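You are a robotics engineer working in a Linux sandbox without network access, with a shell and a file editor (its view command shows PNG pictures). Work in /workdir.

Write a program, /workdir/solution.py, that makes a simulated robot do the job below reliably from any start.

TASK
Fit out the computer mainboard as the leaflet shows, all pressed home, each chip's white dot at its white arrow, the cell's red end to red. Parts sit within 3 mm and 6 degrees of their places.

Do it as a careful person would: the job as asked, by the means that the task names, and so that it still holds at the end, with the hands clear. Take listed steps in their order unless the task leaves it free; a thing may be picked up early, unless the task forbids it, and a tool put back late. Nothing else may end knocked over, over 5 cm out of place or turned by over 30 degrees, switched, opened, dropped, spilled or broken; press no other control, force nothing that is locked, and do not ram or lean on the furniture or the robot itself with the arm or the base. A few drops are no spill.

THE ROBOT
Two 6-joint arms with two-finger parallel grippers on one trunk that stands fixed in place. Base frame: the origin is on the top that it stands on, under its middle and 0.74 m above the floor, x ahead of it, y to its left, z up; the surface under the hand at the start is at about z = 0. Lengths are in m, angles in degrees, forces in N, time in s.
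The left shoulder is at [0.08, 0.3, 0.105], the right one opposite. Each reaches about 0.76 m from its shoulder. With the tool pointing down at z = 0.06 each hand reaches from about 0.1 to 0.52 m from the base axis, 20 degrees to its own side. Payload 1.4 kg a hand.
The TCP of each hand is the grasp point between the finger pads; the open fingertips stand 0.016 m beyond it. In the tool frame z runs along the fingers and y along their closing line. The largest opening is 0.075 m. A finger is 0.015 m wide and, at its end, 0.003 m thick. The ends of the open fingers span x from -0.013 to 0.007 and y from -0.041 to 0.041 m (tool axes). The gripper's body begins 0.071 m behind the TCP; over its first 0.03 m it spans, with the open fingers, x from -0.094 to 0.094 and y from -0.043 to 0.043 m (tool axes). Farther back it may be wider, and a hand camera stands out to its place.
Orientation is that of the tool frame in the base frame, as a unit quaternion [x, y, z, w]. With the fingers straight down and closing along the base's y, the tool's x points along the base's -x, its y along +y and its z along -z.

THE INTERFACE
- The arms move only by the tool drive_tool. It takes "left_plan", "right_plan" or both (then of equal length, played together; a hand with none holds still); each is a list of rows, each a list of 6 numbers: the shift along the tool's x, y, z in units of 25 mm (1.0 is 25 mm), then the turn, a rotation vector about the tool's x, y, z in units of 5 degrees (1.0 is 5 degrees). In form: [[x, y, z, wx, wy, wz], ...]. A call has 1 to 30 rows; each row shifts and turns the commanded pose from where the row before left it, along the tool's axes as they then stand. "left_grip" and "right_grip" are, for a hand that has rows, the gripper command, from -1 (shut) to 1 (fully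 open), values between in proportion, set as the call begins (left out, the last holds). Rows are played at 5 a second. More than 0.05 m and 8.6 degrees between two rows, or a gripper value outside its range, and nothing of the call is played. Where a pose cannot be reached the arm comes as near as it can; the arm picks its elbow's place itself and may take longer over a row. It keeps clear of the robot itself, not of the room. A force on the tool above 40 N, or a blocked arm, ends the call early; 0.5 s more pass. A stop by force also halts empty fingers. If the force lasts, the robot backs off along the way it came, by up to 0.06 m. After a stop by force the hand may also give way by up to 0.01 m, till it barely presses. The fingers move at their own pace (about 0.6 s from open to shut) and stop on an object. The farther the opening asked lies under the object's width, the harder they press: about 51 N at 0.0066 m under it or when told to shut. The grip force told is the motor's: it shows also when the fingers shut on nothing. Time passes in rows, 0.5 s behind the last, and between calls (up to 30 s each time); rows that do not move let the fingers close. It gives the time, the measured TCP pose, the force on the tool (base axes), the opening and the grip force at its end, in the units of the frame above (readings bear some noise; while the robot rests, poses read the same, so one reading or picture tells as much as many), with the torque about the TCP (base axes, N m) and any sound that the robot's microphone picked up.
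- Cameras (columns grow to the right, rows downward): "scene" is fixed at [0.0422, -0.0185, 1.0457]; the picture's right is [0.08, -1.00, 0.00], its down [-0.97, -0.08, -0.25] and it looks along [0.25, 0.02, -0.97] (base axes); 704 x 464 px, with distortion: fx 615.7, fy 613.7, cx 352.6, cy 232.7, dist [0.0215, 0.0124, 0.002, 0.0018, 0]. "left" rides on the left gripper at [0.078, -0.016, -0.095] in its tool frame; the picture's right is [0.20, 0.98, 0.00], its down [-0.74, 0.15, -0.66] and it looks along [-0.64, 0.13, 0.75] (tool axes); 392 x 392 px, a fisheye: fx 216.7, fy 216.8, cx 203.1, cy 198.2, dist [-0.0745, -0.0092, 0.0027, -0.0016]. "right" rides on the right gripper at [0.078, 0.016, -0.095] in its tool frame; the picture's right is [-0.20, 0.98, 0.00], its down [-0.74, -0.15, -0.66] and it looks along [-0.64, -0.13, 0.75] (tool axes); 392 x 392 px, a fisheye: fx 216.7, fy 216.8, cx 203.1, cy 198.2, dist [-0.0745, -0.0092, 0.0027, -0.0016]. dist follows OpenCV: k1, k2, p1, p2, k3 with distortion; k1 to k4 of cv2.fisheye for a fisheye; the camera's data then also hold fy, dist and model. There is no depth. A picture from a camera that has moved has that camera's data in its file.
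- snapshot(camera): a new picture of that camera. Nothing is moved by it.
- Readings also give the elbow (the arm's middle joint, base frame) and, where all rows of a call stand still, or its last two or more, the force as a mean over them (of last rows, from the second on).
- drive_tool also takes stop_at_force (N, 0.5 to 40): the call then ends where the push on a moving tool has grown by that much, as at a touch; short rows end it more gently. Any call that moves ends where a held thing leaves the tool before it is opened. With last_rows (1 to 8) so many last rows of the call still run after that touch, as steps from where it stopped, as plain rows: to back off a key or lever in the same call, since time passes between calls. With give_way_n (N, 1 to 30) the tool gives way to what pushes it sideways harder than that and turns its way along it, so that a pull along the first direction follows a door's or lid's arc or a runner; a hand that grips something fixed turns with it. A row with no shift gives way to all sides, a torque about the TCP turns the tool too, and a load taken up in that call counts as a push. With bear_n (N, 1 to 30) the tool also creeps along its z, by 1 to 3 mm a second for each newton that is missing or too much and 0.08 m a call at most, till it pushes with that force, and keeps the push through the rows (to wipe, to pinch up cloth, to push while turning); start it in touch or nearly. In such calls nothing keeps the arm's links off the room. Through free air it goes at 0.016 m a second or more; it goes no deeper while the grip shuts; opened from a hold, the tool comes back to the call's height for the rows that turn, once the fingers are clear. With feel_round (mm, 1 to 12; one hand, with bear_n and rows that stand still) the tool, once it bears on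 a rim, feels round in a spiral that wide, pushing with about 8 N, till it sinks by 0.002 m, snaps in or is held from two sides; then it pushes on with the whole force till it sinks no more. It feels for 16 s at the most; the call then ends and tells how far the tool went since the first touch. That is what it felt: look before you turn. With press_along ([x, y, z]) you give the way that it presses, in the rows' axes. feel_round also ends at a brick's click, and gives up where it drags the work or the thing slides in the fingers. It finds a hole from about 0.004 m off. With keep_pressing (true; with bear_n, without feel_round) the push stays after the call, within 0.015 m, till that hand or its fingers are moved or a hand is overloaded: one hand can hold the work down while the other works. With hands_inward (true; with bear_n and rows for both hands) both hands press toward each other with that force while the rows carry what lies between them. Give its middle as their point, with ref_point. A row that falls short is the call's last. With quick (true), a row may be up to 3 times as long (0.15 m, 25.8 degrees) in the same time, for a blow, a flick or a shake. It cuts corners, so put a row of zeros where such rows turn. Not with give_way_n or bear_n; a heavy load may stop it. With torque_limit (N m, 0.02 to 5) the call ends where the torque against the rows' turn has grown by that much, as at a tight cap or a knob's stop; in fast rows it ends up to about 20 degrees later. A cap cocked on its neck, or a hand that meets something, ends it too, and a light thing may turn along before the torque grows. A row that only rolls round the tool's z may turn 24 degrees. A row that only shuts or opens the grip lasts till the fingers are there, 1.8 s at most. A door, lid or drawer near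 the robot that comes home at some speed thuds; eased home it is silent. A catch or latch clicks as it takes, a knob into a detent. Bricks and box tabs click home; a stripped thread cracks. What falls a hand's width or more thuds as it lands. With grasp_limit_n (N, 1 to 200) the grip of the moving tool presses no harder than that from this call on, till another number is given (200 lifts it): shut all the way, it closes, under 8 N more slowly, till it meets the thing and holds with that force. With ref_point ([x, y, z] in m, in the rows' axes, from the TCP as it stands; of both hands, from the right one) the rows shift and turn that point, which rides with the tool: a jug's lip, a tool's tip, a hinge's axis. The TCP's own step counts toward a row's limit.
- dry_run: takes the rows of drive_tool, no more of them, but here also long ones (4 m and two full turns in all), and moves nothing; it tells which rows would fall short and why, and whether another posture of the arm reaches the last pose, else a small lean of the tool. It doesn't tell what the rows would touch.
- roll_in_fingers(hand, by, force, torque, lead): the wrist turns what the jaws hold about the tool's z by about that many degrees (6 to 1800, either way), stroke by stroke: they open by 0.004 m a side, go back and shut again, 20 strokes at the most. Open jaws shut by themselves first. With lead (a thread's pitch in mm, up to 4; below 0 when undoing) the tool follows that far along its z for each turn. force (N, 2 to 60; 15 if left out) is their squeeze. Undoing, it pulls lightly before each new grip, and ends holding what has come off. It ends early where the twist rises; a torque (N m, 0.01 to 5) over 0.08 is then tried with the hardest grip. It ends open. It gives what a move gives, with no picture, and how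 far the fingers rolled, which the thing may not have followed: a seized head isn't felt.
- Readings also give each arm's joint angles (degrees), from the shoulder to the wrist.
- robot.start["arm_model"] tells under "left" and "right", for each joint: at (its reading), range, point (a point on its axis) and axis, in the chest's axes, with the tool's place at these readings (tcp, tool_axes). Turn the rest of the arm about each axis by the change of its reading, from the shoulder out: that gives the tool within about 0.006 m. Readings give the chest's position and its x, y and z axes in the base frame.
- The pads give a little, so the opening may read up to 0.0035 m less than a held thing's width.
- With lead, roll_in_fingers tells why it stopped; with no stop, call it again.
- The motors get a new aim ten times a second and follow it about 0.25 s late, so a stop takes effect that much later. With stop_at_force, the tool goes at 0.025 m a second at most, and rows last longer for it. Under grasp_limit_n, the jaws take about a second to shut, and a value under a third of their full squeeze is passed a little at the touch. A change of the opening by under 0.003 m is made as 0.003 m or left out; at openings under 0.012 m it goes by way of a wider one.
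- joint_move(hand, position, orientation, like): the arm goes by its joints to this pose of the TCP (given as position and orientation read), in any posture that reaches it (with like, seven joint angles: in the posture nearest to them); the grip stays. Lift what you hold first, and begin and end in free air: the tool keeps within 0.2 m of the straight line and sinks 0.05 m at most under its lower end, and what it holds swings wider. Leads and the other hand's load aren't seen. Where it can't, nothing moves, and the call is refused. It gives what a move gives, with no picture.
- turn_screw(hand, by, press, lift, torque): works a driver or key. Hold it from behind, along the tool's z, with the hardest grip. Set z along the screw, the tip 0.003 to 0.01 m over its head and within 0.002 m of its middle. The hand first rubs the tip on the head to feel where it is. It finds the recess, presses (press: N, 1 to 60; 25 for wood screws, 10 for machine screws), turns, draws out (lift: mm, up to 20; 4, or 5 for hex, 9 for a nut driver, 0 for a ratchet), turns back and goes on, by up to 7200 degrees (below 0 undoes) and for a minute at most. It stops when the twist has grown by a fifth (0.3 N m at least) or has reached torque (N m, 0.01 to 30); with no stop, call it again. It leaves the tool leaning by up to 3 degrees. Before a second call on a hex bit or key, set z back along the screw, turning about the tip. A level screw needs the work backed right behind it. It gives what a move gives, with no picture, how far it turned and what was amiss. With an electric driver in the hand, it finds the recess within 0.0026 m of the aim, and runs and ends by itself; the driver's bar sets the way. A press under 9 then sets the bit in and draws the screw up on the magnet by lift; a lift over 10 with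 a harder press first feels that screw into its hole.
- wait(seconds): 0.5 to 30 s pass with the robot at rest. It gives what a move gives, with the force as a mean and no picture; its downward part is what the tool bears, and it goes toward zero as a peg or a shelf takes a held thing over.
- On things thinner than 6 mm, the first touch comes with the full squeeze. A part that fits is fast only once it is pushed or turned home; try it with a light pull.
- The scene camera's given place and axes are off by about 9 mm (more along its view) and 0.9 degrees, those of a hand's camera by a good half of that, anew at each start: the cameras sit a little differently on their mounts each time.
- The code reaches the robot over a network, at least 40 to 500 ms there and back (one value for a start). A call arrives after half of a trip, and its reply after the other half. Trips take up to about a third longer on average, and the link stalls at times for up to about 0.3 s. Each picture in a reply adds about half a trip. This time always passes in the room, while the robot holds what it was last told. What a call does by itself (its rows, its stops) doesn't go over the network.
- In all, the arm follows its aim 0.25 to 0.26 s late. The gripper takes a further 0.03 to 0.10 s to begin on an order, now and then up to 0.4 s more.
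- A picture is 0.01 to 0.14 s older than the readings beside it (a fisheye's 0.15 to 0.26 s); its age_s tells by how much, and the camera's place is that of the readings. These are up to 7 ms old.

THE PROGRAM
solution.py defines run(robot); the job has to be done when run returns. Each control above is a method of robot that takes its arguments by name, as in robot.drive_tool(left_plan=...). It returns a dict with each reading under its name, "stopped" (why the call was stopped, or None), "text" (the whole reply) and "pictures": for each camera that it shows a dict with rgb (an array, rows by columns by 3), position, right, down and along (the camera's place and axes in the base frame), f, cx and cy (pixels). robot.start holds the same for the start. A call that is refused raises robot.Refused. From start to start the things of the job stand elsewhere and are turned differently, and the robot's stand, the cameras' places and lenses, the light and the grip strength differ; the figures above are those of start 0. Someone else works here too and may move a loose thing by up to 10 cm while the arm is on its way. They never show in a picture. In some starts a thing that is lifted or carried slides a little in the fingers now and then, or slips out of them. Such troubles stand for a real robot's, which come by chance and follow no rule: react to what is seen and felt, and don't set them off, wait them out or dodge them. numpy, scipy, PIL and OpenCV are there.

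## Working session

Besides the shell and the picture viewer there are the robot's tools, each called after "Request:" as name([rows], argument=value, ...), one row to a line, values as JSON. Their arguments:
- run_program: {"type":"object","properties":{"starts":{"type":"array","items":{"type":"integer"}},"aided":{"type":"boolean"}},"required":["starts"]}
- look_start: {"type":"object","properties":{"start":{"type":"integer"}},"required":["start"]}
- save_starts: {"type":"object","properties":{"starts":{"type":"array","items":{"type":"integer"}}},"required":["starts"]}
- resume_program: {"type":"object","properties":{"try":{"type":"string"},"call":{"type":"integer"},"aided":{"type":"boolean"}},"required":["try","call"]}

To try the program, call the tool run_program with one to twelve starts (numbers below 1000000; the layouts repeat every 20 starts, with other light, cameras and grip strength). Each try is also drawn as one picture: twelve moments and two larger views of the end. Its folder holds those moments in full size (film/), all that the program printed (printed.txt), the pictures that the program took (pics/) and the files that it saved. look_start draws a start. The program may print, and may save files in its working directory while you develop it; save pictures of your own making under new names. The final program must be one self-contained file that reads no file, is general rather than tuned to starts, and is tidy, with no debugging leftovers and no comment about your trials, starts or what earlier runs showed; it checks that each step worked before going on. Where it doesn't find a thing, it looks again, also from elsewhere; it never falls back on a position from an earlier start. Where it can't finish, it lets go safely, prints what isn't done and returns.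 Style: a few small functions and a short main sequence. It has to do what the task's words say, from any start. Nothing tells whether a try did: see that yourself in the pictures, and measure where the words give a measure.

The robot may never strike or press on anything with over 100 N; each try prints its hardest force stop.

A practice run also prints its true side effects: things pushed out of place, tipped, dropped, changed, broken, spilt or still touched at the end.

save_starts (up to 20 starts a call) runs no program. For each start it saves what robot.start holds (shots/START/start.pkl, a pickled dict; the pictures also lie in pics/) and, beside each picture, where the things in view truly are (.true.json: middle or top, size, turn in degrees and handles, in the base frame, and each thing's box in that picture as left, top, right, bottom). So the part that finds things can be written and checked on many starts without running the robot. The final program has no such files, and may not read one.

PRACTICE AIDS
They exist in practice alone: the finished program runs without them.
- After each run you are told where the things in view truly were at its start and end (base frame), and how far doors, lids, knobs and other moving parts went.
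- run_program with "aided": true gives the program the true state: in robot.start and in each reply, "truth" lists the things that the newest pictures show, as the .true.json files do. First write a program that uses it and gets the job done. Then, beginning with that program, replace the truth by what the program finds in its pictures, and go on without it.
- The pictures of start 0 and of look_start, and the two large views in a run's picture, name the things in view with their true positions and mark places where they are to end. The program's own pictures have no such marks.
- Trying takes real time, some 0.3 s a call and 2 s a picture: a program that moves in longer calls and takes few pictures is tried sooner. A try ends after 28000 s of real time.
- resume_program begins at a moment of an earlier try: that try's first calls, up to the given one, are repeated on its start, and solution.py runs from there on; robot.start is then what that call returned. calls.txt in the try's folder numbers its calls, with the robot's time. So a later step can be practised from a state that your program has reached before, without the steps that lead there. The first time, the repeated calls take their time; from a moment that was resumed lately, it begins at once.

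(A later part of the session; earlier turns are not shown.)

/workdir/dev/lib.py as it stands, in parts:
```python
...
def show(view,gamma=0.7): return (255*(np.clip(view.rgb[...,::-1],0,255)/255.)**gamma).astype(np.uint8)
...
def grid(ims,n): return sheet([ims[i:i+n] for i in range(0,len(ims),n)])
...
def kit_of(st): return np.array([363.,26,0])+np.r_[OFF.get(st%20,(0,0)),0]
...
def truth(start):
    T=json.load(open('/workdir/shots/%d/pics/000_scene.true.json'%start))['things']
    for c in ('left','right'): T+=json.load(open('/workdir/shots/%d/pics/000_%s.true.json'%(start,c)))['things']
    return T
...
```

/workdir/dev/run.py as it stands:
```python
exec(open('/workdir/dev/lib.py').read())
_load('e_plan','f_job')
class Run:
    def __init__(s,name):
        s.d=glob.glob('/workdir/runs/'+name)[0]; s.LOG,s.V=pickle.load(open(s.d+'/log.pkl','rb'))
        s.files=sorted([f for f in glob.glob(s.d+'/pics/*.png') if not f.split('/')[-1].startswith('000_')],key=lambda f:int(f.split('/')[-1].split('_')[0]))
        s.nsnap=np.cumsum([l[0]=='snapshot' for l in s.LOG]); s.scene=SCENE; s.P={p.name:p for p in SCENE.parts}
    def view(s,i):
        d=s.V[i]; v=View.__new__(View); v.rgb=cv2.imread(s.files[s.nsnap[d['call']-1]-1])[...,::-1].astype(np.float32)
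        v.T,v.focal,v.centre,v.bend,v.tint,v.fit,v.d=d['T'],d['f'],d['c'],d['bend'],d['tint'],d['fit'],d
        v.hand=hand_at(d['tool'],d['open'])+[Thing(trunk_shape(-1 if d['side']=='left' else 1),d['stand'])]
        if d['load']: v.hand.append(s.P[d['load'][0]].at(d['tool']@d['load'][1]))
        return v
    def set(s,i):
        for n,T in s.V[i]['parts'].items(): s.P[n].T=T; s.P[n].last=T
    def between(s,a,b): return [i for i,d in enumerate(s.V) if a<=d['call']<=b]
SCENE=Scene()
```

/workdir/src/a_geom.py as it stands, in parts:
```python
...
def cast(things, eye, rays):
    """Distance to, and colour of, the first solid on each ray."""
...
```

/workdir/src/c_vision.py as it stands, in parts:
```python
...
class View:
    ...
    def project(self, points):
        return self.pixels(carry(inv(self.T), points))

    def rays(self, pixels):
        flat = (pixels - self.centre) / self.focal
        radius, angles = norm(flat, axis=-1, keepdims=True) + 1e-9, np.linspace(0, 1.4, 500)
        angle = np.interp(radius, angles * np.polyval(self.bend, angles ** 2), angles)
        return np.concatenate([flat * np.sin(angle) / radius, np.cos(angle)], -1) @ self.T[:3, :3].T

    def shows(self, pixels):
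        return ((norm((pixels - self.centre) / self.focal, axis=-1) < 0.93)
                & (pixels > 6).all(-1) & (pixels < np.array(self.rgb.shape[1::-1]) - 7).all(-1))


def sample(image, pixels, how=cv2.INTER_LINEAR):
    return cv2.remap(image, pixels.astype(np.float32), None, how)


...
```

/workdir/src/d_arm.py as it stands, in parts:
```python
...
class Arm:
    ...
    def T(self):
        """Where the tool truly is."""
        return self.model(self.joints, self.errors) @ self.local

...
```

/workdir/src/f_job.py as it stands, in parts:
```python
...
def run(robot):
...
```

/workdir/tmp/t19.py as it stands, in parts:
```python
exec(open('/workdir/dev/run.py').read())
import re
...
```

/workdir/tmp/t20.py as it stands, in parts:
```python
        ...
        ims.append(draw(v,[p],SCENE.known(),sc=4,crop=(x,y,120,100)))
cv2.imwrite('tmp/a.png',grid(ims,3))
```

```bash
cd /workdir && cat > tmp/t30.py <<'E'
exec(open('dev/run.py').read())
R=Run('015_start45'); ims=[]
idx=R.between(0,46)
print([(i,R.V[i]['side'][0],R.V[i]['call'],R.V[i]['tool'][:3,3].round()) for i in idx])
for i in [i for i in idx if R.V[i]['side']=='right'][-6:]+[96,97,98]:
    v=R.view(i); im=cv2.resize(v.rgb[...,::-1].astype(np.uint8),None,fx=1.2,fy=1.2)
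    cv2.putText(im,'%d'%i,(4,16),0,.6,(0,255,255),1); ims.append(im)
cv2.imwrite('tmp/a.png',grid(ims,3))
E
python tmp/t30.py; cat src/c_region.py
```

```text
[(0, 'l', 13, array([ -0., 119., 106.])), (1, 'l', 15, array([-17.,  66.,  90.])), (2, 'r', 25, array([  8., -80., 114.])), (3, 'r', 27, array([-15., -64.,  88.])), (4, 'r', 29, array([-139., -121.,  110.])), (5, 'r', 31, array([-121., -251.,  108.])), (6, 'r', 33, array([ -59., -365.,  108.])), (7, 'r', 35, array([  22., -262.,  110.])), (8, 'r', 37, array([  71., -362.,  110.])), (9, 'r', 39, array([ 115., -284.,  107.])), (10, 'l', 42, array([ 70., 267., 107.])), (11, 'l', 44, array([-13., 294., 102.])), (12, 'l', 46, array([-71., 266., 102.]))]
# ---------------------------------------------------------------- finding things by their colours

WAYS = Rotation.random(300, 0).apply([0, 0, 1])
FACES = poses([(0, 0, 0, *turn, 0) for turn in ((0, 0), (0, 90), (0, -90), (90, 0), (-90, 0), (0, 180))])
COARSE = np.dstack(np.meshgrid(*[np.arange(98) * 4 + 1.5] * 2))


def shades(rgb):
    """Brightness and two hues, on a log scale."""
    return np.log(np.add(rgb, 12.0)) @ HUES


def likeness(seen, colour):
    """How likely the shades are on a face of the colour, be it in light, shadow or glare."""
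    own = shades(colour)
    strength, (a, b) = norm(own[1:]), own[1:] / norm(own[1:])
    widths = np.array([0.5 if colour in (METAL, GAPS, CAPS) else 0.35, 0.05 + 0.25 * strength, 0.045 + 0.06 * strength])
    off = (seen - own) @ np.array([[1, 0, 0], [0, a, -b], [0, b, a]]) / widths
    return (1 + (off ** 2).sum(-1) / 6) ** -4.5 / (1000 * widths.prod())


def backdrop(view, scene):
    """The colours that the known things give the picture, coarsely; not a number where that is unknown."""
    colours = cast(scene + view.hand, view.T[:3, 3], view.rays(COARSE).reshape(-1, 3))[1].reshape(98, 98, 3)
    colours[(colours == HAND).all(2) | ~view.shows(COARSE)] = np.nan
    return colours


def tint_of(view, scene):
    """The camera's colour cast, told by the mat."""
    mat = (backdrop(view, scene) == MAT).all(2)
    return np.median(shades(sample(view.rgb, COARSE)[mat]), 0) - shades(MAT) if mat.sum() > 150 else view.tint


def evidence(view, colours, scene):
    """For each colour a map from 1 (the pixel has it, and the scene doesn't explain that) to -1."""
    seen, behind = shades(cv2.GaussianBlur(view.rgb, (0, 0), 0.7)) - view.tint, backdrop(view, scene)

    def widened(mask, by):
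        return cv2.dilate(np.kron(np.uint8(mask), np.ones((4, 4), np.uint8)), np.ones((by, by))) > 0

    usual = np.zeros(seen.shape[:2])
    for colour in np.unique(behind[~np.isnan(behind[..., 0])], axis=0):
        there = widened((behind == colour).all(2), 7)
        usual[there] = np.maximum(usual[there], likeness(seen[there], tuple(colour)))
    maps = []
    for colour in colours:
        own, floor = likeness(seen, colour), 0.05 * likeness(shades(colour), colour)
        maps.append((own - usual - floor) / (own + usual + 1.5 * floor))
        if colour == GAPS:
            grooves = cv2.morphologyEx(np.float32(seen[..., 0]), cv2.MORPH_BLACKHAT, np.ones((7, 7)))
            maps[-1] = np.clip(cv2.blur(grooves, (5, 5)) / 0.05 - 1.5, -1, maps[-1])
    return np.where(widened(np.isnan(behind[..., 0]), 3), np.nan, maps)


class Looks:
    """Coloured points on a thing's outside, and how much each of them shows in each of the WAYS."""

    def __init__(self, thing, n):
        points, normals, owners, area = thing.skin(n)
        plain = [solid.colour != VAGUE for solid in thing.solids]
        self.points, self.normals, self.owners = (a[np.take(plain, owners)] for a in (points, normals, owners))
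        owners = self.owners
        self.colours = sorted({thing.solids[k].colour for k in owners})
        self.paint = np.array([self.colours.index(thing.solids[k].colour) for k in owners])
        self.mirrors = np.array([colour == METAL for colour in self.colours])[self.paint]
        self.middle, alone = thing.middle, [thing.at(pose())]
        telling = np.array([2 if colour in (GOLD, YELLOW, RED, BLUE, GAPS) else 1 for colour in self.colours])[self.paint]
        self.shown = np.zeros((len(WAYS), len(owners)), np.float32)
        for shown, way in zip(self.shown, WAYS):
            rays = self.points - 3000 * way
            free = cast(alone, 3000 * way, rays / norm(rays, axis=1, keepdims=True))[0] > norm(rays, axis=1) - 0.3
            shown[:] = np.maximum(self.normals @ way, 0) * free * telling * area

    def score(self, Ts, views, maps):
        """How far the views bear out each of the poses, and how much of the thing they could show."""
        total, area = np.zeros((2, len(Ts)))
        dull = ~self.mirrors | (Ts[:, 2, :3] @ self.normals.T > 0.6)
        for view, values in zip(views, maps):
            local = carry(np.float32(inv(view.T) @ Ts), np.float32(self.points))
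            to_eye = np.einsum('ni,nij->nj', view.T[:3, 3] - Ts[:, :3, 3], Ts[:, :3, :3]) - self.middle
            x, y = np.moveaxis(np.clip(view.pixels(local) + 0.5, 0, 391).astype(int), -1, 0)
            found = values[self.paint, y, x]
            weight = self.shown[(to_eye @ WAYS.T).argmax(1)] * dull * ~np.isnan(found) * 150 ** 2 / (local ** 2).sum(2)
            total, area = total + (weight * np.nan_to_num(found)).sum(1), area + weight.sum(1)
        return total, area

    def quality(self, Ts, views, maps):
        total, area = self.score(Ts, views, maps)
        return total / (area + 30)


def grounded(thing, Ts, ground):
    """The thing's poses, each raised or lowered till it touches the ground."""
    points = carry(Ts, np.vstack([thing.looks.points[:150], thing.corners[:8], thing.corners[ConvexHull(thing.corners).vertices]]))
    lifts = (ground(points) - points[..., 2]).max(-1)
    return poses(lifts[..., None] * np.eye(6)[2]) @ Ts


def search(looks, views, maps, Ts, shake, lay=lambda Ts: Ts):
    """Climb from the trial poses to the best one; `lay` puts poses on the ground. Also tells how well it fits."""
    rng = np.random.default_rng(0)

    def rate(Ts):
        totals = np.concatenate([looks.score(Ts[i:i + 500], views, maps)[0] for i in range(0, len(Ts), 500)])
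        return totals, carry(Ts, looks.middle[None])[:, 0]

    Ts = lay(Ts)
    totals, middles = rate(Ts)
    for keep, size in ((60, 1), (50, 0.8), (40, 0.6), (25, 0.5), (15, 0.4), (10, 0.3), (6, 0.2), (3, 0.12), (1, 0.08)):
        best = np.argsort(-totals * 0.985 ** middles[:, 2])[:keep]
        steps = rng.normal(size=(20 + 200 // keep, len(best), 6)) * shake * size
        steps[0] = 0
        pivots = poses(np.c_[middles[best], np.zeros((len(best), 3))])
        Ts = lay((about(pivots, steps) @ Ts[best]).reshape(-1, 4, 4))
        totals, middles = rate(Ts)
        heirs = (totals * 0.96 ** middles[:, 2]).reshape(-1, len(best)).argmax(0) * len(best) + np.arange(len(best))
        Ts, totals, middles = Ts[heirs], totals[heirs], middles[heirs]
    return Ts[0], looks.quality(Ts, views, maps)[0]


def lying(thing, views, scene, centre, radius):
    """The likeliest pose of a thing that lies any way up within the radius of the centre, and how well that fits."""
    rng, n, looks = np.random.default_rng(0), 6000, thing.looks
    ground, maps = skyline(scene), [evidence(view, looks.colours, scene) for view in views]
    places = np.array([(*(centre[:2] + d), 0) for d in product(np.arange(-radius, radius + 1, 3.0), repeat=2)])
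    places[:, 2] = ground(places) + np.ptp(thing.corners, axis=0).min() / 2
    signs = np.zeros(len(places))
    for view, values in zip(views, maps):
        x, y = np.clip(view.project(places), 0, 391).astype(int).T
        signs += cv2.blur(np.nan_to_num(values).max(0), (7, 7))[y, x]
    odds = np.maximum(signs, 0) ** 2 * (places[:, 2] < 70) + 1e-6
    places = places[rng.choice(len(places), n, p=odds / odds.sum())]
    tilts = np.c_[np.zeros((n, 3)), rng.normal(size=(n, 2)) * rng.choice([1, 10, 22], (n, 1)), np.zeros(n)]
    Ts = (poses(np.c_[places, np.zeros((n, 2)), rng.uniform(-180, 180, n)]) @ poses(tilts)
          @ FACES[rng.choice(6, n, p=[0.4, 0.15, 0.15, 0.05, 0.05, 0.2])] @ pose(*-looks.middle))
    return search(looks, views, maps, Ts, [3, 3, 0, 7, 7, 8], lambda Ts: grounded(thing, Ts, ground))


KIT = Looks(Thing(board_shape() + bench_shape()[1:]), 2500)


def find_kit(views, centre, radius, turns):
    """The pose of the mat with the board on it, within the radius of the centre, and how well that fits."""
    maps = [evidence(view, KIT.colours, [Thing(bench_shape()[:1], pose())]) for view in views]
    shifts = np.arange(-radius, radius + 1, 20)
    Ts = poses([(centre[0] + x, centre[1] + y, 0, 0, 0, turn) for x, y, turn in product(shifts, shifts, turns)])
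    return search(KIT, views, maps, Ts, [10, 10, 0, 0, 0, 1.5])


def dot_lead(chip, views):
    """How much more a chip's +y end than its other end shows a light dot and a dark notch, in percent."""
    length, marks = chip.high[0, 1], {1: [], -1: []}
    for view, end in product(views, marks):
        points = carry(chip.T, np.array([(x, end * (length - y), 0) for y in (5.7, 4.9, 4.1, 2, 1.5, 1)
                                         for x in (-0.6, 0, 0.6, -3.8, -3, 3, 3.8)]))
        pixels, distance = view.project(points), norm(points[0] - view.T[:3, 3])
        if distance < 210 and view.shows(pixels).all() and cast(view.hand, view.T[:3, 3], view.rays(pixels))[0].min() > distance:
            light = 100 * shades(sample(view.rgb, pixels.reshape(6, 7, 2), cv2.INTER_CUBIC).clip(0))[..., 0]
            excess = light[:, :3].mean(1) - light[:, 3:].mean(1)
            marks[end].append(excess[:3].mean() - excess[3:].mean())
    return sum(end * sum(found) / (len(found) + 0.5) for end, found in marks.items())
```

View /workdir/tmp/a.png

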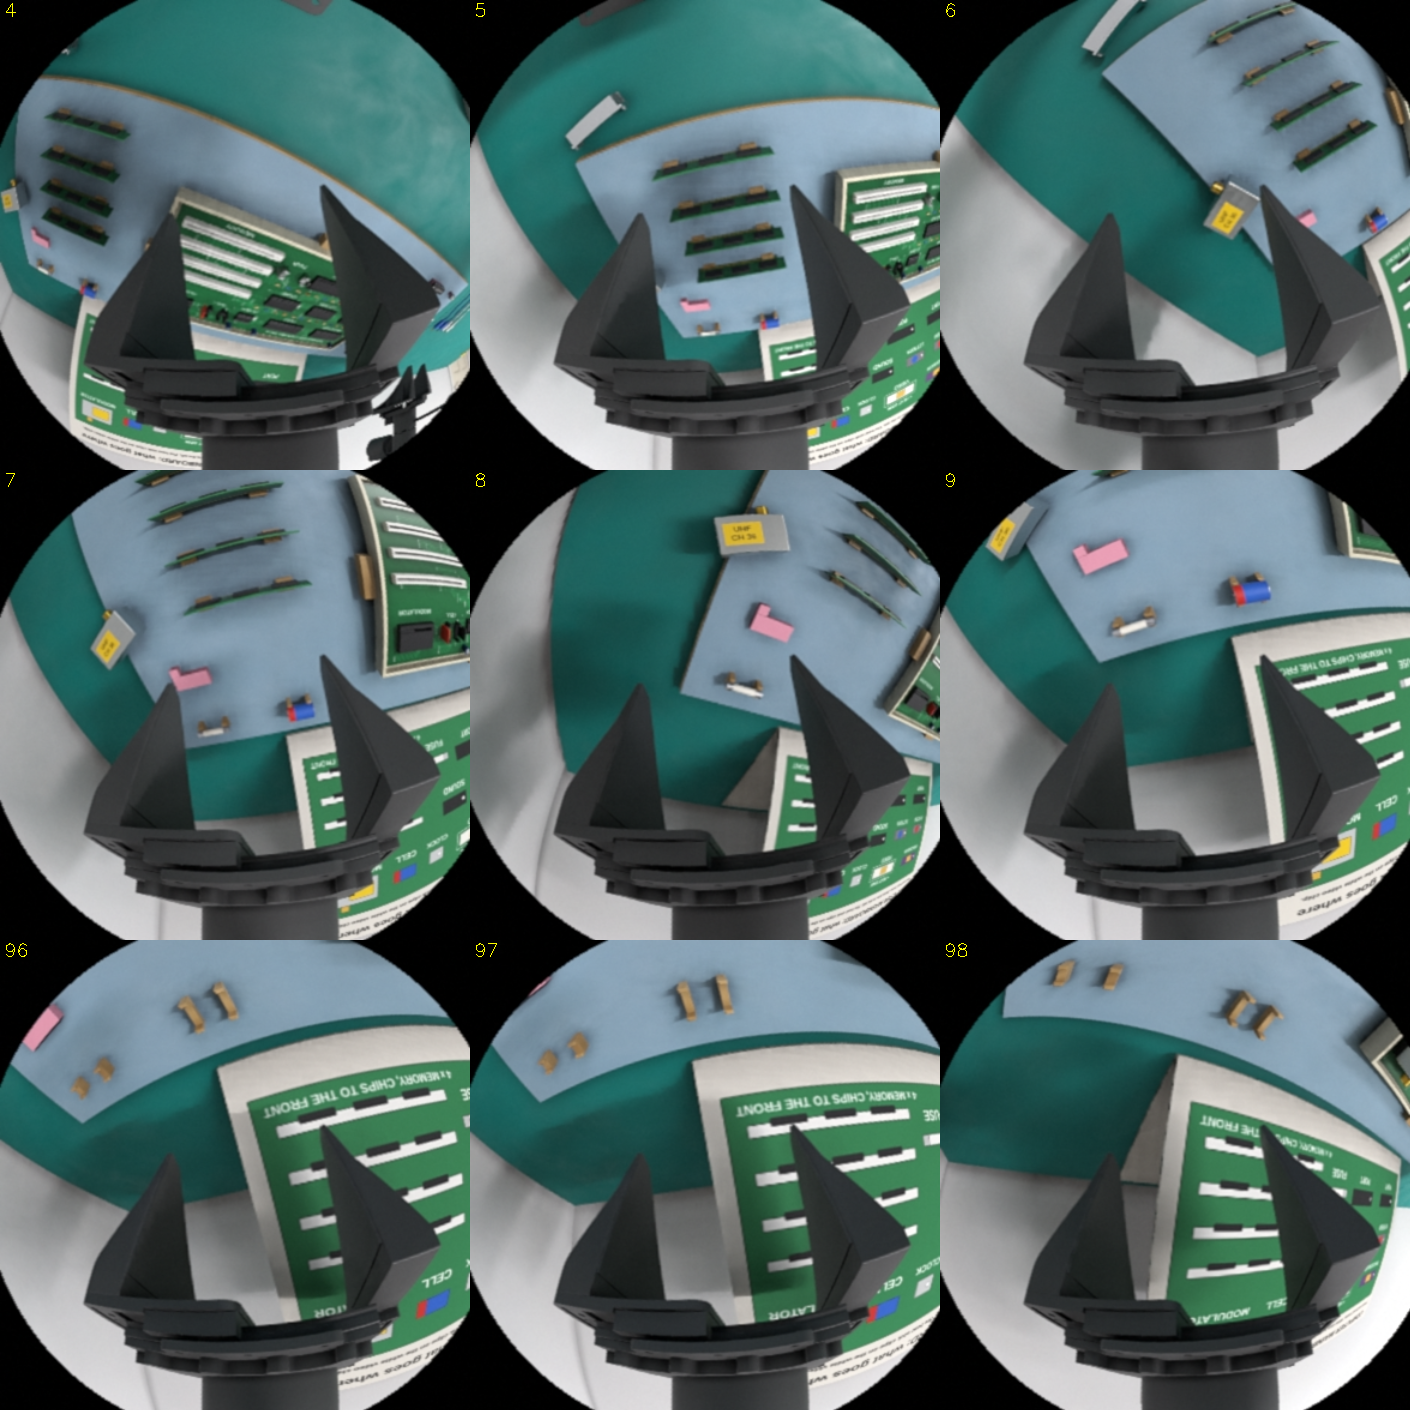

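```bash
cd /workdir && cat > tmp/t31.py <<'E'
exec(open('dev/lib.py').read())
for st in range(20):
    k=kit_of(st)
    tr=truth(st)
    print(st,k[:2].round(),[(t['name'],(np.array(t['centre'])*1000-k).round().astype(int).tolist(),t['size'],t['yaw']) for t in tr if not any(w in t['name'] for w in('chip','memory','fuse','cell','modul','sink','proces','crystal','mainboard','mat'))][:4])
E
python tmp/t31.py | cut -c1-420
```

```text
0 [363.  26.] []
1 [313.  76.] []
2 [363. -74.] []
3 [363.  26.] []
4 [363.  26.] []
5 [363. -74.] []
6 [363.  26.] []
7 [363.  26.] []
8 [363.  26.] []
9 [363.  26.] []
10 [363.  76.] []
11 [363.  26.] []
12 [363.  76.] []
13 [313. -74.] []
14 [363.  26.] []
15 [363.  26.] []
16 [363.  26.] []
17 [313.  26.] []
18 [363.  26.] []
19 [363.  26.] []
```

```bash
cd /workdir && cat dev/lib.py | cut -c1-220; cat > tmp/t32.py <<'E'
import cv2,numpy as np,glob
ims=[]
for st in (0,1,2,5,10,12,13,17,3,7,9,19):
    f=glob.glob('shots/%d/pics/*scene.png'%st)[0]; im=cv2.resize(cv2.imread(f),None,fx=.66,fy=.66,interpolation=cv2.INTER_AREA); cv2.putText(im,str(st),(4,20),0,.7,(0,255,255),2); ims.append(im)
cv2.imwrite('tmp/a.png',np.vstack([np.hstack(ims[i:i+3]) for i in range(0,12,3)]))
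E
python tmp/t32.py
```

```text
import sys,pickle,json,glob,copy,time
def _load(*names):
    for n in names: exec(compile(open('/workdir/src/%s.py'%n).read(),n,'exec'),globals())
_load('a_geom','c_vision')
np.set_printoptions(precision=2,suppress=True,linewidth=180)
def cam_pose(p):
    T=np.eye(4); T[:3,:3]=Rotation.from_matrix(np.array([p['right'],p['down'],p['along']]).T).as_matrix(); T[:3,3]=np.array(p['position'])*1000; return T
def tool_pose(r,side):
    T=np.eye(4); T[:3,:3]=Rotation.from_quat(r[side+'_orientation']).as_matrix(); T[:3,3]=np.array(r[side+'_position'])*1000; return T
def show(view,gamma=0.7): return (255*(np.clip(view.rgb[...,::-1],0,255)/255.)**gamma).astype(np.uint8)
def draw(view,targets,scene,sc=3,crop=None,gamma=0.7):
    im=cv2.resize(show(view,gamma),None,fx=sc,fy=sc,interpolation=cv2.INTER_CUBIC)
    P,uv,n,dc=outline(view,targets,scene)
    if len(P):
        d,s=measure(view,uv,n,dc,2)
        for a,e,q in zip(uv,d,s): cv2.circle(im,tuple(int(z) for z in ((a+0.5)*sc-0.5).round()),1,(0,255,255) if abs(e)<0.7 and q>3 else (0,0,255),-1)
    if crop: x,y,w,h=crop; im=im[int(y*sc):int((y+h)*sc),int(x*sc):int((x+w)*sc)]
    return im
def sheet(rows):
    n=max(len(r) for r in rows); return np.vstack([np.hstack(r+[np.zeros_like(rows[0][0])]*(n-len(r))) for r in rows])
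def grid(ims,n): return sheet([ims[i:i+n] for i in range(0,len(ims),n)])
def zoom(v,P,half,n=300,gamma=0.7,up=(0,0,1),things=(),label=None):
    P=np.array(P,float); t=v.T[:3,3]; d=P-t; L=norm(d); d/=L
    r=np.cross(d,up)
    if norm(r)<0.2: r=np.cross(d,[1,0,0])
    r/=norm(r); w=np.cross(d,r)
    g=np.linspace(-half,half,n); W=P+g[None,:,None]*r+g[:,None,None]*w
    im=sample(show(v,gamma),v.project(W.reshape(-1,3)).reshape(n,n,2),cv2.INTER_LANCZOS4)
    for th in things:
        Q=carry(th.T,th.samples[:,:3])-t; ray=Q/norm(Q,axis=1)[:,None]; vis=cast(list(things)+v.hand,t,ray)[0]>norm(Q,axis=1)-1
        s=L/(Q@d); x=(Q@r*s+half)/(2*half)*(n-1); y=(Q@w*s+half)/(2*half)*(n-1)
        for a,b,k in zip(x[vis],y[vis],s[vis]):
            if k>0 and 0<=a<n-2 and 0<=b<n-2: im[int(round(b)):int(round(b))+2,int(round(a)):int(round(a))+2]=(255,0,255)
    cv2.putText(im,label or '%.0f %.0f %.0f'%tuple(t-P),(2,12),0,.4,(0,255,255),1)
    return im
def best_views(B,P,k,minang=14):
    c=[]; P=np.array(P,float)
    for v in B:
        uv=v.project(P[None]); Q=P-v.T[:3,3]
        if not v.shows(uv)[0] or norm(uv-v.centre)>175: continue
        if (cast(v.hand,v.T[:3,3],v.rays(uv+np.array([[0,0],[12,0],[-12,0],[0,12],[0,-12]])))[0]<norm(Q)).any(): continue
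        c.append((norm(Q)*getattr(v,'dull',1),v))
    c.sort(key=lambda a:a[0]); out=[]
    for _,v in c:
        d=v.T[:3,3]-P; d/=norm(d)
        if all(d@e<np.cos(np.radians(minang)) for e,_ in out): out.append((d,v))
    return [v for _,v in out[:k]]
def shapefit(groups,build,p,free,reaches=(4,3,3,2,2,2,2,2),prior=3.0):
    """groups: dicts(views, scene, pivot, spread, X); build(p,view,g)->targets (Things) before the group's motion X."""
    for reach in reaches:
        H=np.eye(len(free))/prior**2; b=np.zeros(len(free)); keep=[]; res=[]
        for g in groups:
            g.setdefault('x',np.zeros(6)); JP=[];JC=[];D=[];S=[]
            for v in g['views']:
                X=g['pivot']@poses(g['x'])@inv(g['pivot'])
                tg=build(p,v,g)
                for t in tg: t.T=X@t.T
                P,uv,n,dc=outline(v,tg,g['scene']+tg)
                if len(P)<3: continue
                d,s=measure(v,uv,n,dc,reach)
                allP=np.vstack([carry(t.T,t.samples[:,:3]) for t in tg])
                from scipy.spatial import cKDTree
                idx=cKDTree(allP).query(P)[1]
                if '_W' not in p or p['_W'][0]!=(id(g),id(v),reach,str(p.get('_it'))):pass
                Wt=[]
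                for t in tg:
                    for so in t.solids: Wt.append(edge_weights(so))
                cols=[]
                for k in free:
                    q=dict(p); q[k]+=0.01; t2=build(q,v,g); j=0; out=[]
                    for t in t2:
                        for so in t.solids: out.append(carry(X@t.T,Wt[j]@so.corners)); j+=1
                    cols.append(((v.project(np.vstack(out)[idx])-uv)*n).sum(1)/0.01)
                JP.append(np.array(cols).T); D.append(d); S.append(s)
                JC.append(((v.project(carry(g['pivot']@poses(g['x']+0.01*np.eye(6))@inv(g['pivot'])@inv(X),P))-uv)*n).sum(2).T/0.01)
            if not D: continue
            Jp,Jc,d,s=np.vstack(JP),np.vstack(JC),np.concatenate(D),np.concatenate(S)
            w=np.clip(s/12,0,1)**2/(1+(d/(0.25*reach))**2)**2; res.append(abs(d)[s>3])
            Pi=inv(g['spread']); A=inv(Jc.T@(Jc*w[:,None])+Pi); Cc=Jc.T@(Jp*w[:,None]); bc=Jc.T@(w*d)-Pi@g['x']
            H+=Jp.T@(Jp*w[:,None])-Cc.T@A@Cc; b+=Jp.T@(w*d)-Cc.T@A@bc; keep.append((g,A,Cc,bc))
        x=np.linalg.solve(H,b)
        for k,dx in zip(free,x): p[k]+=dx
        for g,A,Cc,bc in keep: g['x']=g['x']+A@(bc-Cc@x)
    res=np.concatenate(res); sd=np.sqrt(np.diag(inv(H)))*0.5
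    print('median %.3f n %d'%(np.median(res),len(res))); print(', '.join('%s=%.2f%s'%(k,p[k],'(%.1f)'%e if e>0.15 else '') for k,e in zip(free,sd)))
def edge_weights(so):
    if not hasattr(so,'_W'):
        W=np.zeros((len(so.samples),len(so.corners)))
        for r,s in zip(W,so.samples):
            rel=so.corners-s[:3]; t=rel@s[3:]; on=np.flatnonzero(norm(rel-t[:,None]*s[3:],axis=1)<1e-4)
            i,j=on[t[on].argmin()],on[t[on].argmax()]; r[i]=t[j]/(t[j]-t[i]); r[j]=1-r[i]
        so._W=W
    return so._W
_load('b_model','c_region','d_arm')
OFF={1:(-50,50),2:(0,-100),5:(0,-100),10:(0,50),12:(0,50),13:(-50,-100),17:(-50,0)}
def kit_of(st): return np.array([363.,26,0])+np.r_[OFF.get(st%20,(0,0)),0]
def unpack(d):
    v=View.__new__(View); v.rgb=d['rgb'].astype(np.float32); v.T=d['T']; v.focal,v.centre,v.bend=d['f'],d['c'],d['bend']; v.hand=hand_at(d['tool'],d['open']); v.open=d['open']; v.tint=np.zeros(3); v.tool=d['tool']; v.tag
def load_views(run):
    LOG,ex=pickle.load(open('/workdir/runs/%s/log.pkl'%run,'rb'))
    return {k:[unpack(d) for d in ex[k]] for k in ('left','right')}
def all_views():
    out=[]
    for run in ('003_start0','004_start14','004_start18','005_start14'):
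        for side,ds in pickle.load(open('/workdir/tmp/%s.pkl'%run,'rb')).items():
            last=[]
            for d in ds:
                v=unpack(d); v.run=run; v.side=side; v.start=int(run.split('start')[1]); v.dull=1 if (v.start,side) in ((0,'left'),(14,'right'),(18,'right'),(18,'left')) else 1.2
                if any(abs(step(v.T,T)).max()<7 for T in last): continue
                last.append(v.T); out.append(v)
    return out
def truth(start):
    T=json.load(open('/workdir/shots/%d/pics/000_scene.true.json'%start))['things']
    for c in ('left','right'): T+=json.load(open('/workdir/shots/%d/pics/000_%s.true.json'%(start,c)))['things']
    return T
def plot(series,w=420,h=300,xr=None,yr=None,label=''):
    """series: list of (x,y,colour)."""
    im=np.full((h,w,3),255,np.uint8); X=np.concatenate([s[0] for s in series]); Y=np.concatenate([s[1] for s in series])
    xr=xr or (X.min(),X.max()); yr=yr or (Y.min(),Y.max())
    fx=lambda x:int(30+(x-xr[0])/(xr[1]-xr[0])*(w-40)); fy=lambda y:int(h-20-(y-yr[0])/(yr[1]-yr[0])*(h-35))
    for r,f,hor in ((xr,fx,0),(yr,fy,1)):
        st=10**np.floor(np.log10((r[1]-r[0])/3)); st*= 5 if (r[1]-r[0])/st>20 else 2 if (r[1]-r[0])/st>9 else 1
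        for t in np.arange(np.ceil(r[0]/st),r[1]/st+1e-9)*st:
            c=(120,120,120) if abs(t)<1e-9 else (225,225,225)
            if hor: cv2.line(im,(30,f(t)),(w,f(t)),c); cv2.putText(im,'%g'%round(t,4),(0,f(t)+4),0,.35,(0,0,0))
            else: cv2.line(im,(f(t),0),(f(t),h-20),c); cv2.putText(im,'%g'%round(t,4),(f(t)-8,h-6),0,.35,(0,0,0))
    for x,y,c in series:
        for a,b in zip(x,y):
            if xr[0]<=a<=xr[1] and yr[0]<=b<=yr[1]: cv2.circle(im,(fx(a),fy(b)),2,c,-1)
    cv2.putText(im,label,(35,12),0,.45,(0,0,200)); return im
COL=[(200,0,0),(0,150,0),(0,0,220),(0,160,200),(180,0,180),(90,90,90),(200,160,0),(0,0,0)]
```

View /workdir/tmp/a.png

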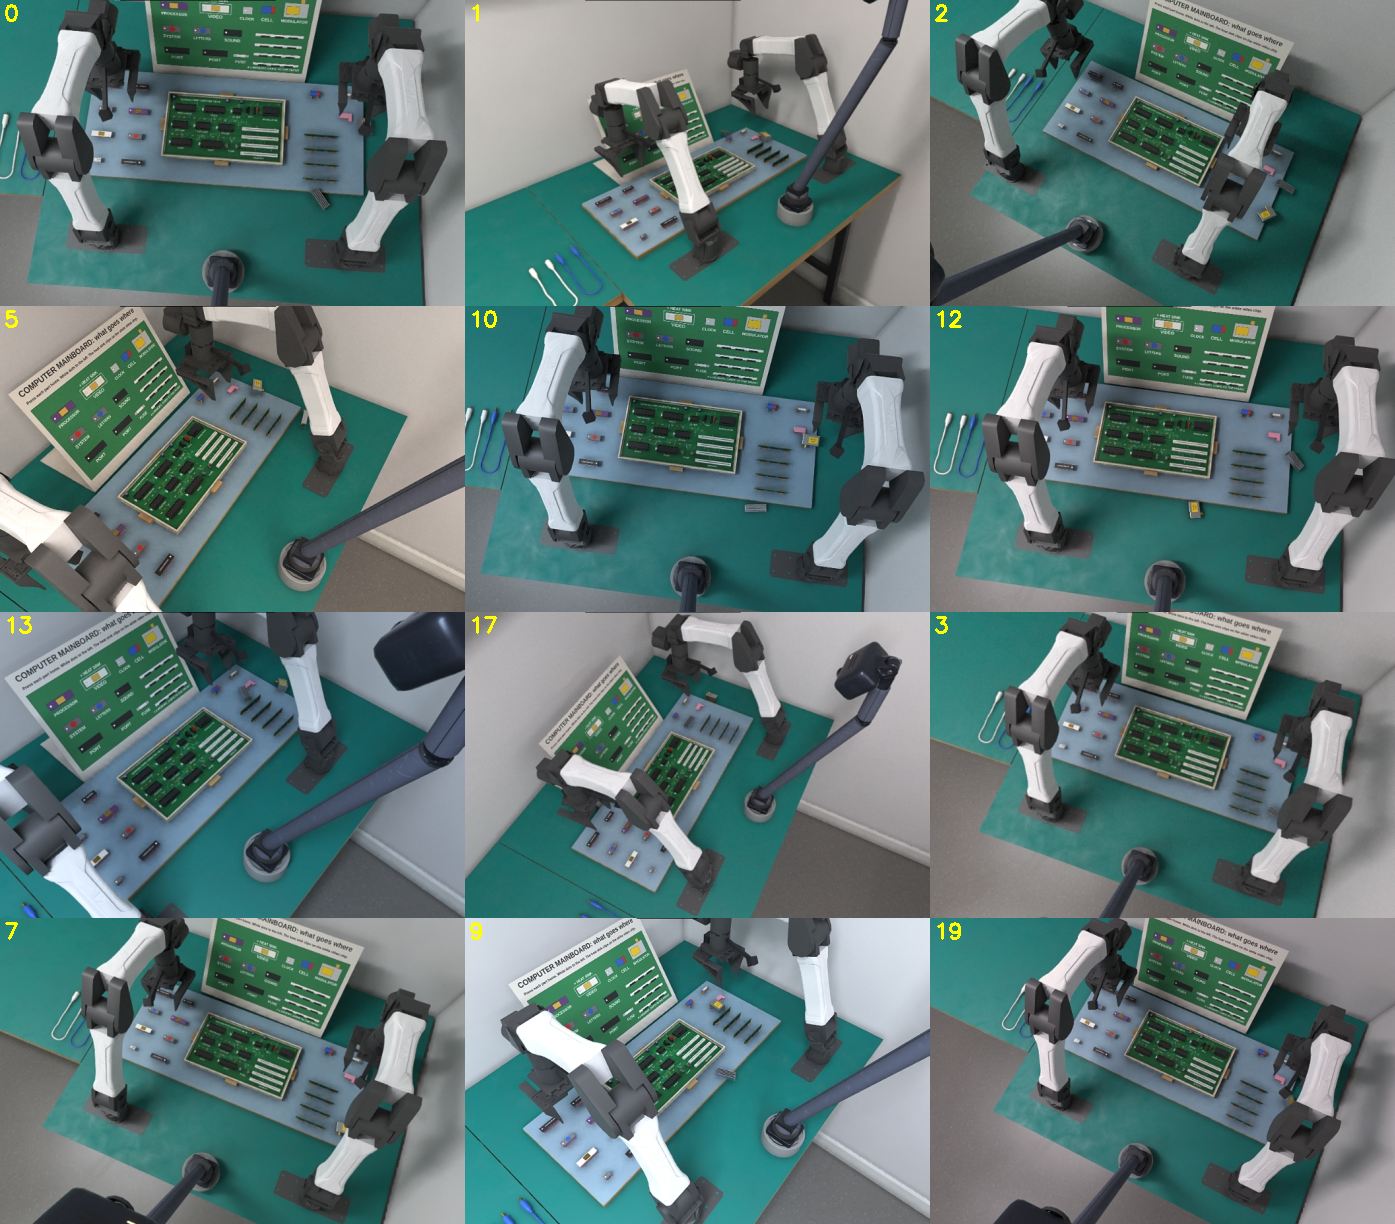

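```bash
cd /workdir && ls runs | tr '\n' ' ' | cut -c1-1500; cat > tmp/t33.py <<'E'
exec(open('dev/run.py').read())
ims=[]
for name in sys.argv[1:]:
    R=Run(name); idx=[i for i in R.between(0,70) if R.V[i]['side']=='right' and R.V[i]['tool'][0,3]>100][:1]
    for i in idx:
        v=R.view(i); im=cv2.resize(show(v),None,fx=2,fy=2)
        for y,c in((-232,(255,0,255)),(-252,(0,255,255)),(-272,(0,0,255))):
            for P in (np.linspace((158,y,0),(336,y,270),60),np.linspace((158,y,0),(345,y,0),40),np.linspace((158,y,0),(158,0,0),40)):
                for u in v.project(P): cv2.circle(im,tuple(int(z) for z in (u*2+.5)),1,c,-1)
        im=im[200:720,260:784]; cv2.putText(im,name,(4,16),0,.6,(0,255,255),1); ims.append(im)
cv2.imwrite('tmp/a.png',grid(ims,3))
E
python tmp/t33.py 015_start45 015_start42 015_start40 015_start52 015_start53 015_start57
```

```text
002_start1 003_start0 004_start14 004_start18 005_start14 006_start0 006_start14 007_start3 007_start7 008_start0 008_start2 008_start4 008_start9 009_start2 010_start2 011_start0 012_start0 012_start1 012_start12 012_start13 012_start2 012_start3 012_start5 012_start7 013_start10 013_start11 013_start15 013_start16 013_start17 013_start19 013_start6 013_start8 014_start20 014_start21 014_start22 014_start23 014_start24 014_start25 014_start27 014_start29 014_start32 014_start33 014_start34 014_start38 015_start40 015_start42 015_start43 015_start45 015_start47 015_start48 015_start52 015_start53 015_start54 015_start57 015_start58 015_start59 
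```

View /workdir/tmp/a.png

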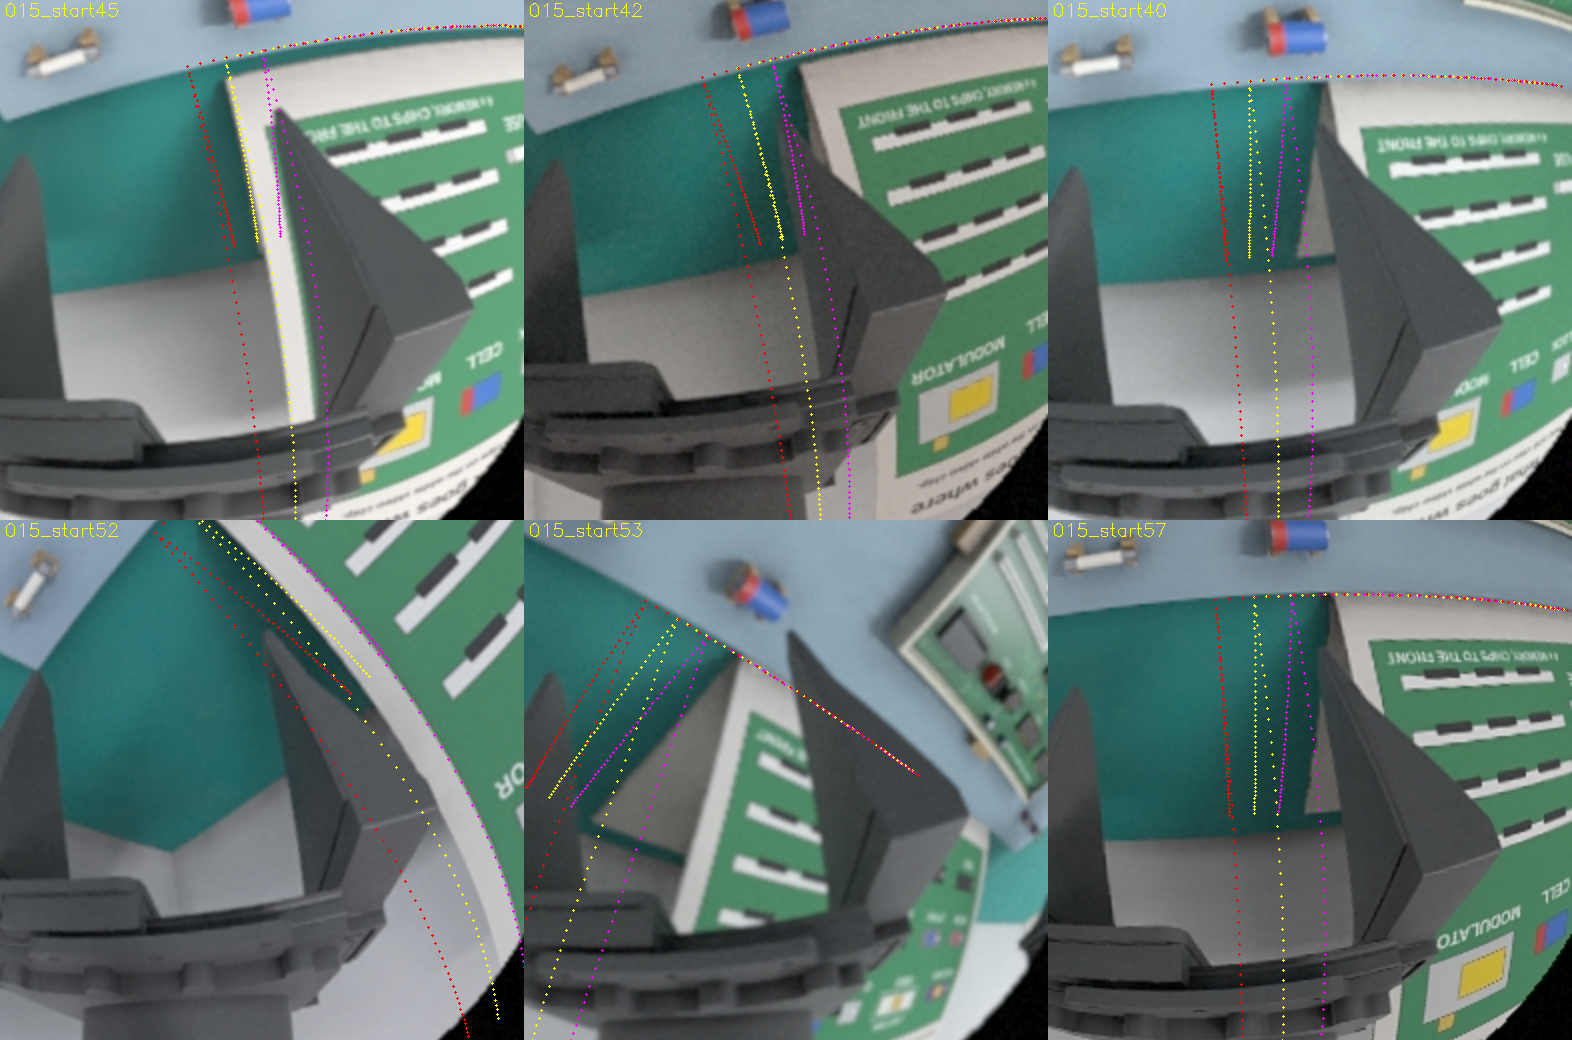

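```bash
cd /workdir && cat > tmp/t34.py <<'E'
exec(open('dev/run.py').read())
names={}
for d in sorted(glob.glob('runs/01[2-5]_*')): names[int(d.split('start')[1])%20]=d.split('/')[1]
rows=[]
for st in range(20):
    R=Run(names[st]); ys=np.arange(-300,301,1.0); xs=np.linspace(0,1,60)
    W=np.array([[(162+x*60,y,2+x*60*270/178) for y in ys] for x in xs]); acc=np.zeros((60,len(ys),3)); best=np.full((60,len(ys)),1e9)
    for i in R.between(0,130):
        v=R.view(i); P=W.reshape(-1,3); uv=v.project(P); d=norm(P-v.T[:3,3],axis=1)
        ok=v.shows(uv)&((inv(v.T)@np.c_[P,np.ones(len(P))].T)[2]>0)
        if ok.sum()<100: continue
        ok[ok]=cast(v.hand,v.T[:3,3],v.rays(uv[ok]))[0]>d[ok]
        im=sample(show(v),uv.reshape(60,-1,2)); ok=(ok&(d<best.ravel())).reshape(60,-1)
        acc[ok]=im[ok]; best[ok]=d.reshape(60,-1)[ok]
    im=np.ascontiguousarray(acc[::-1,::-1].astype(np.uint8))
    for y in (-262,-232,232,262): cv2.line(im,(300-y,0),(300-y,60),(255,0,255) if abs(y)==232 else (0,255,255))
    cv2.putText(im,str(st),(2,14),0,.5,(0,255,255),1); rows.append(cv2.copyMakeBorder(im,0,3,0,3,0))
cv2.imwrite('tmp/a.png',cv2.resize(grid(rows,2),None,fx=1.25,fy=1.25))
E
python tmp/t34.py
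```

```text
(no output)
```

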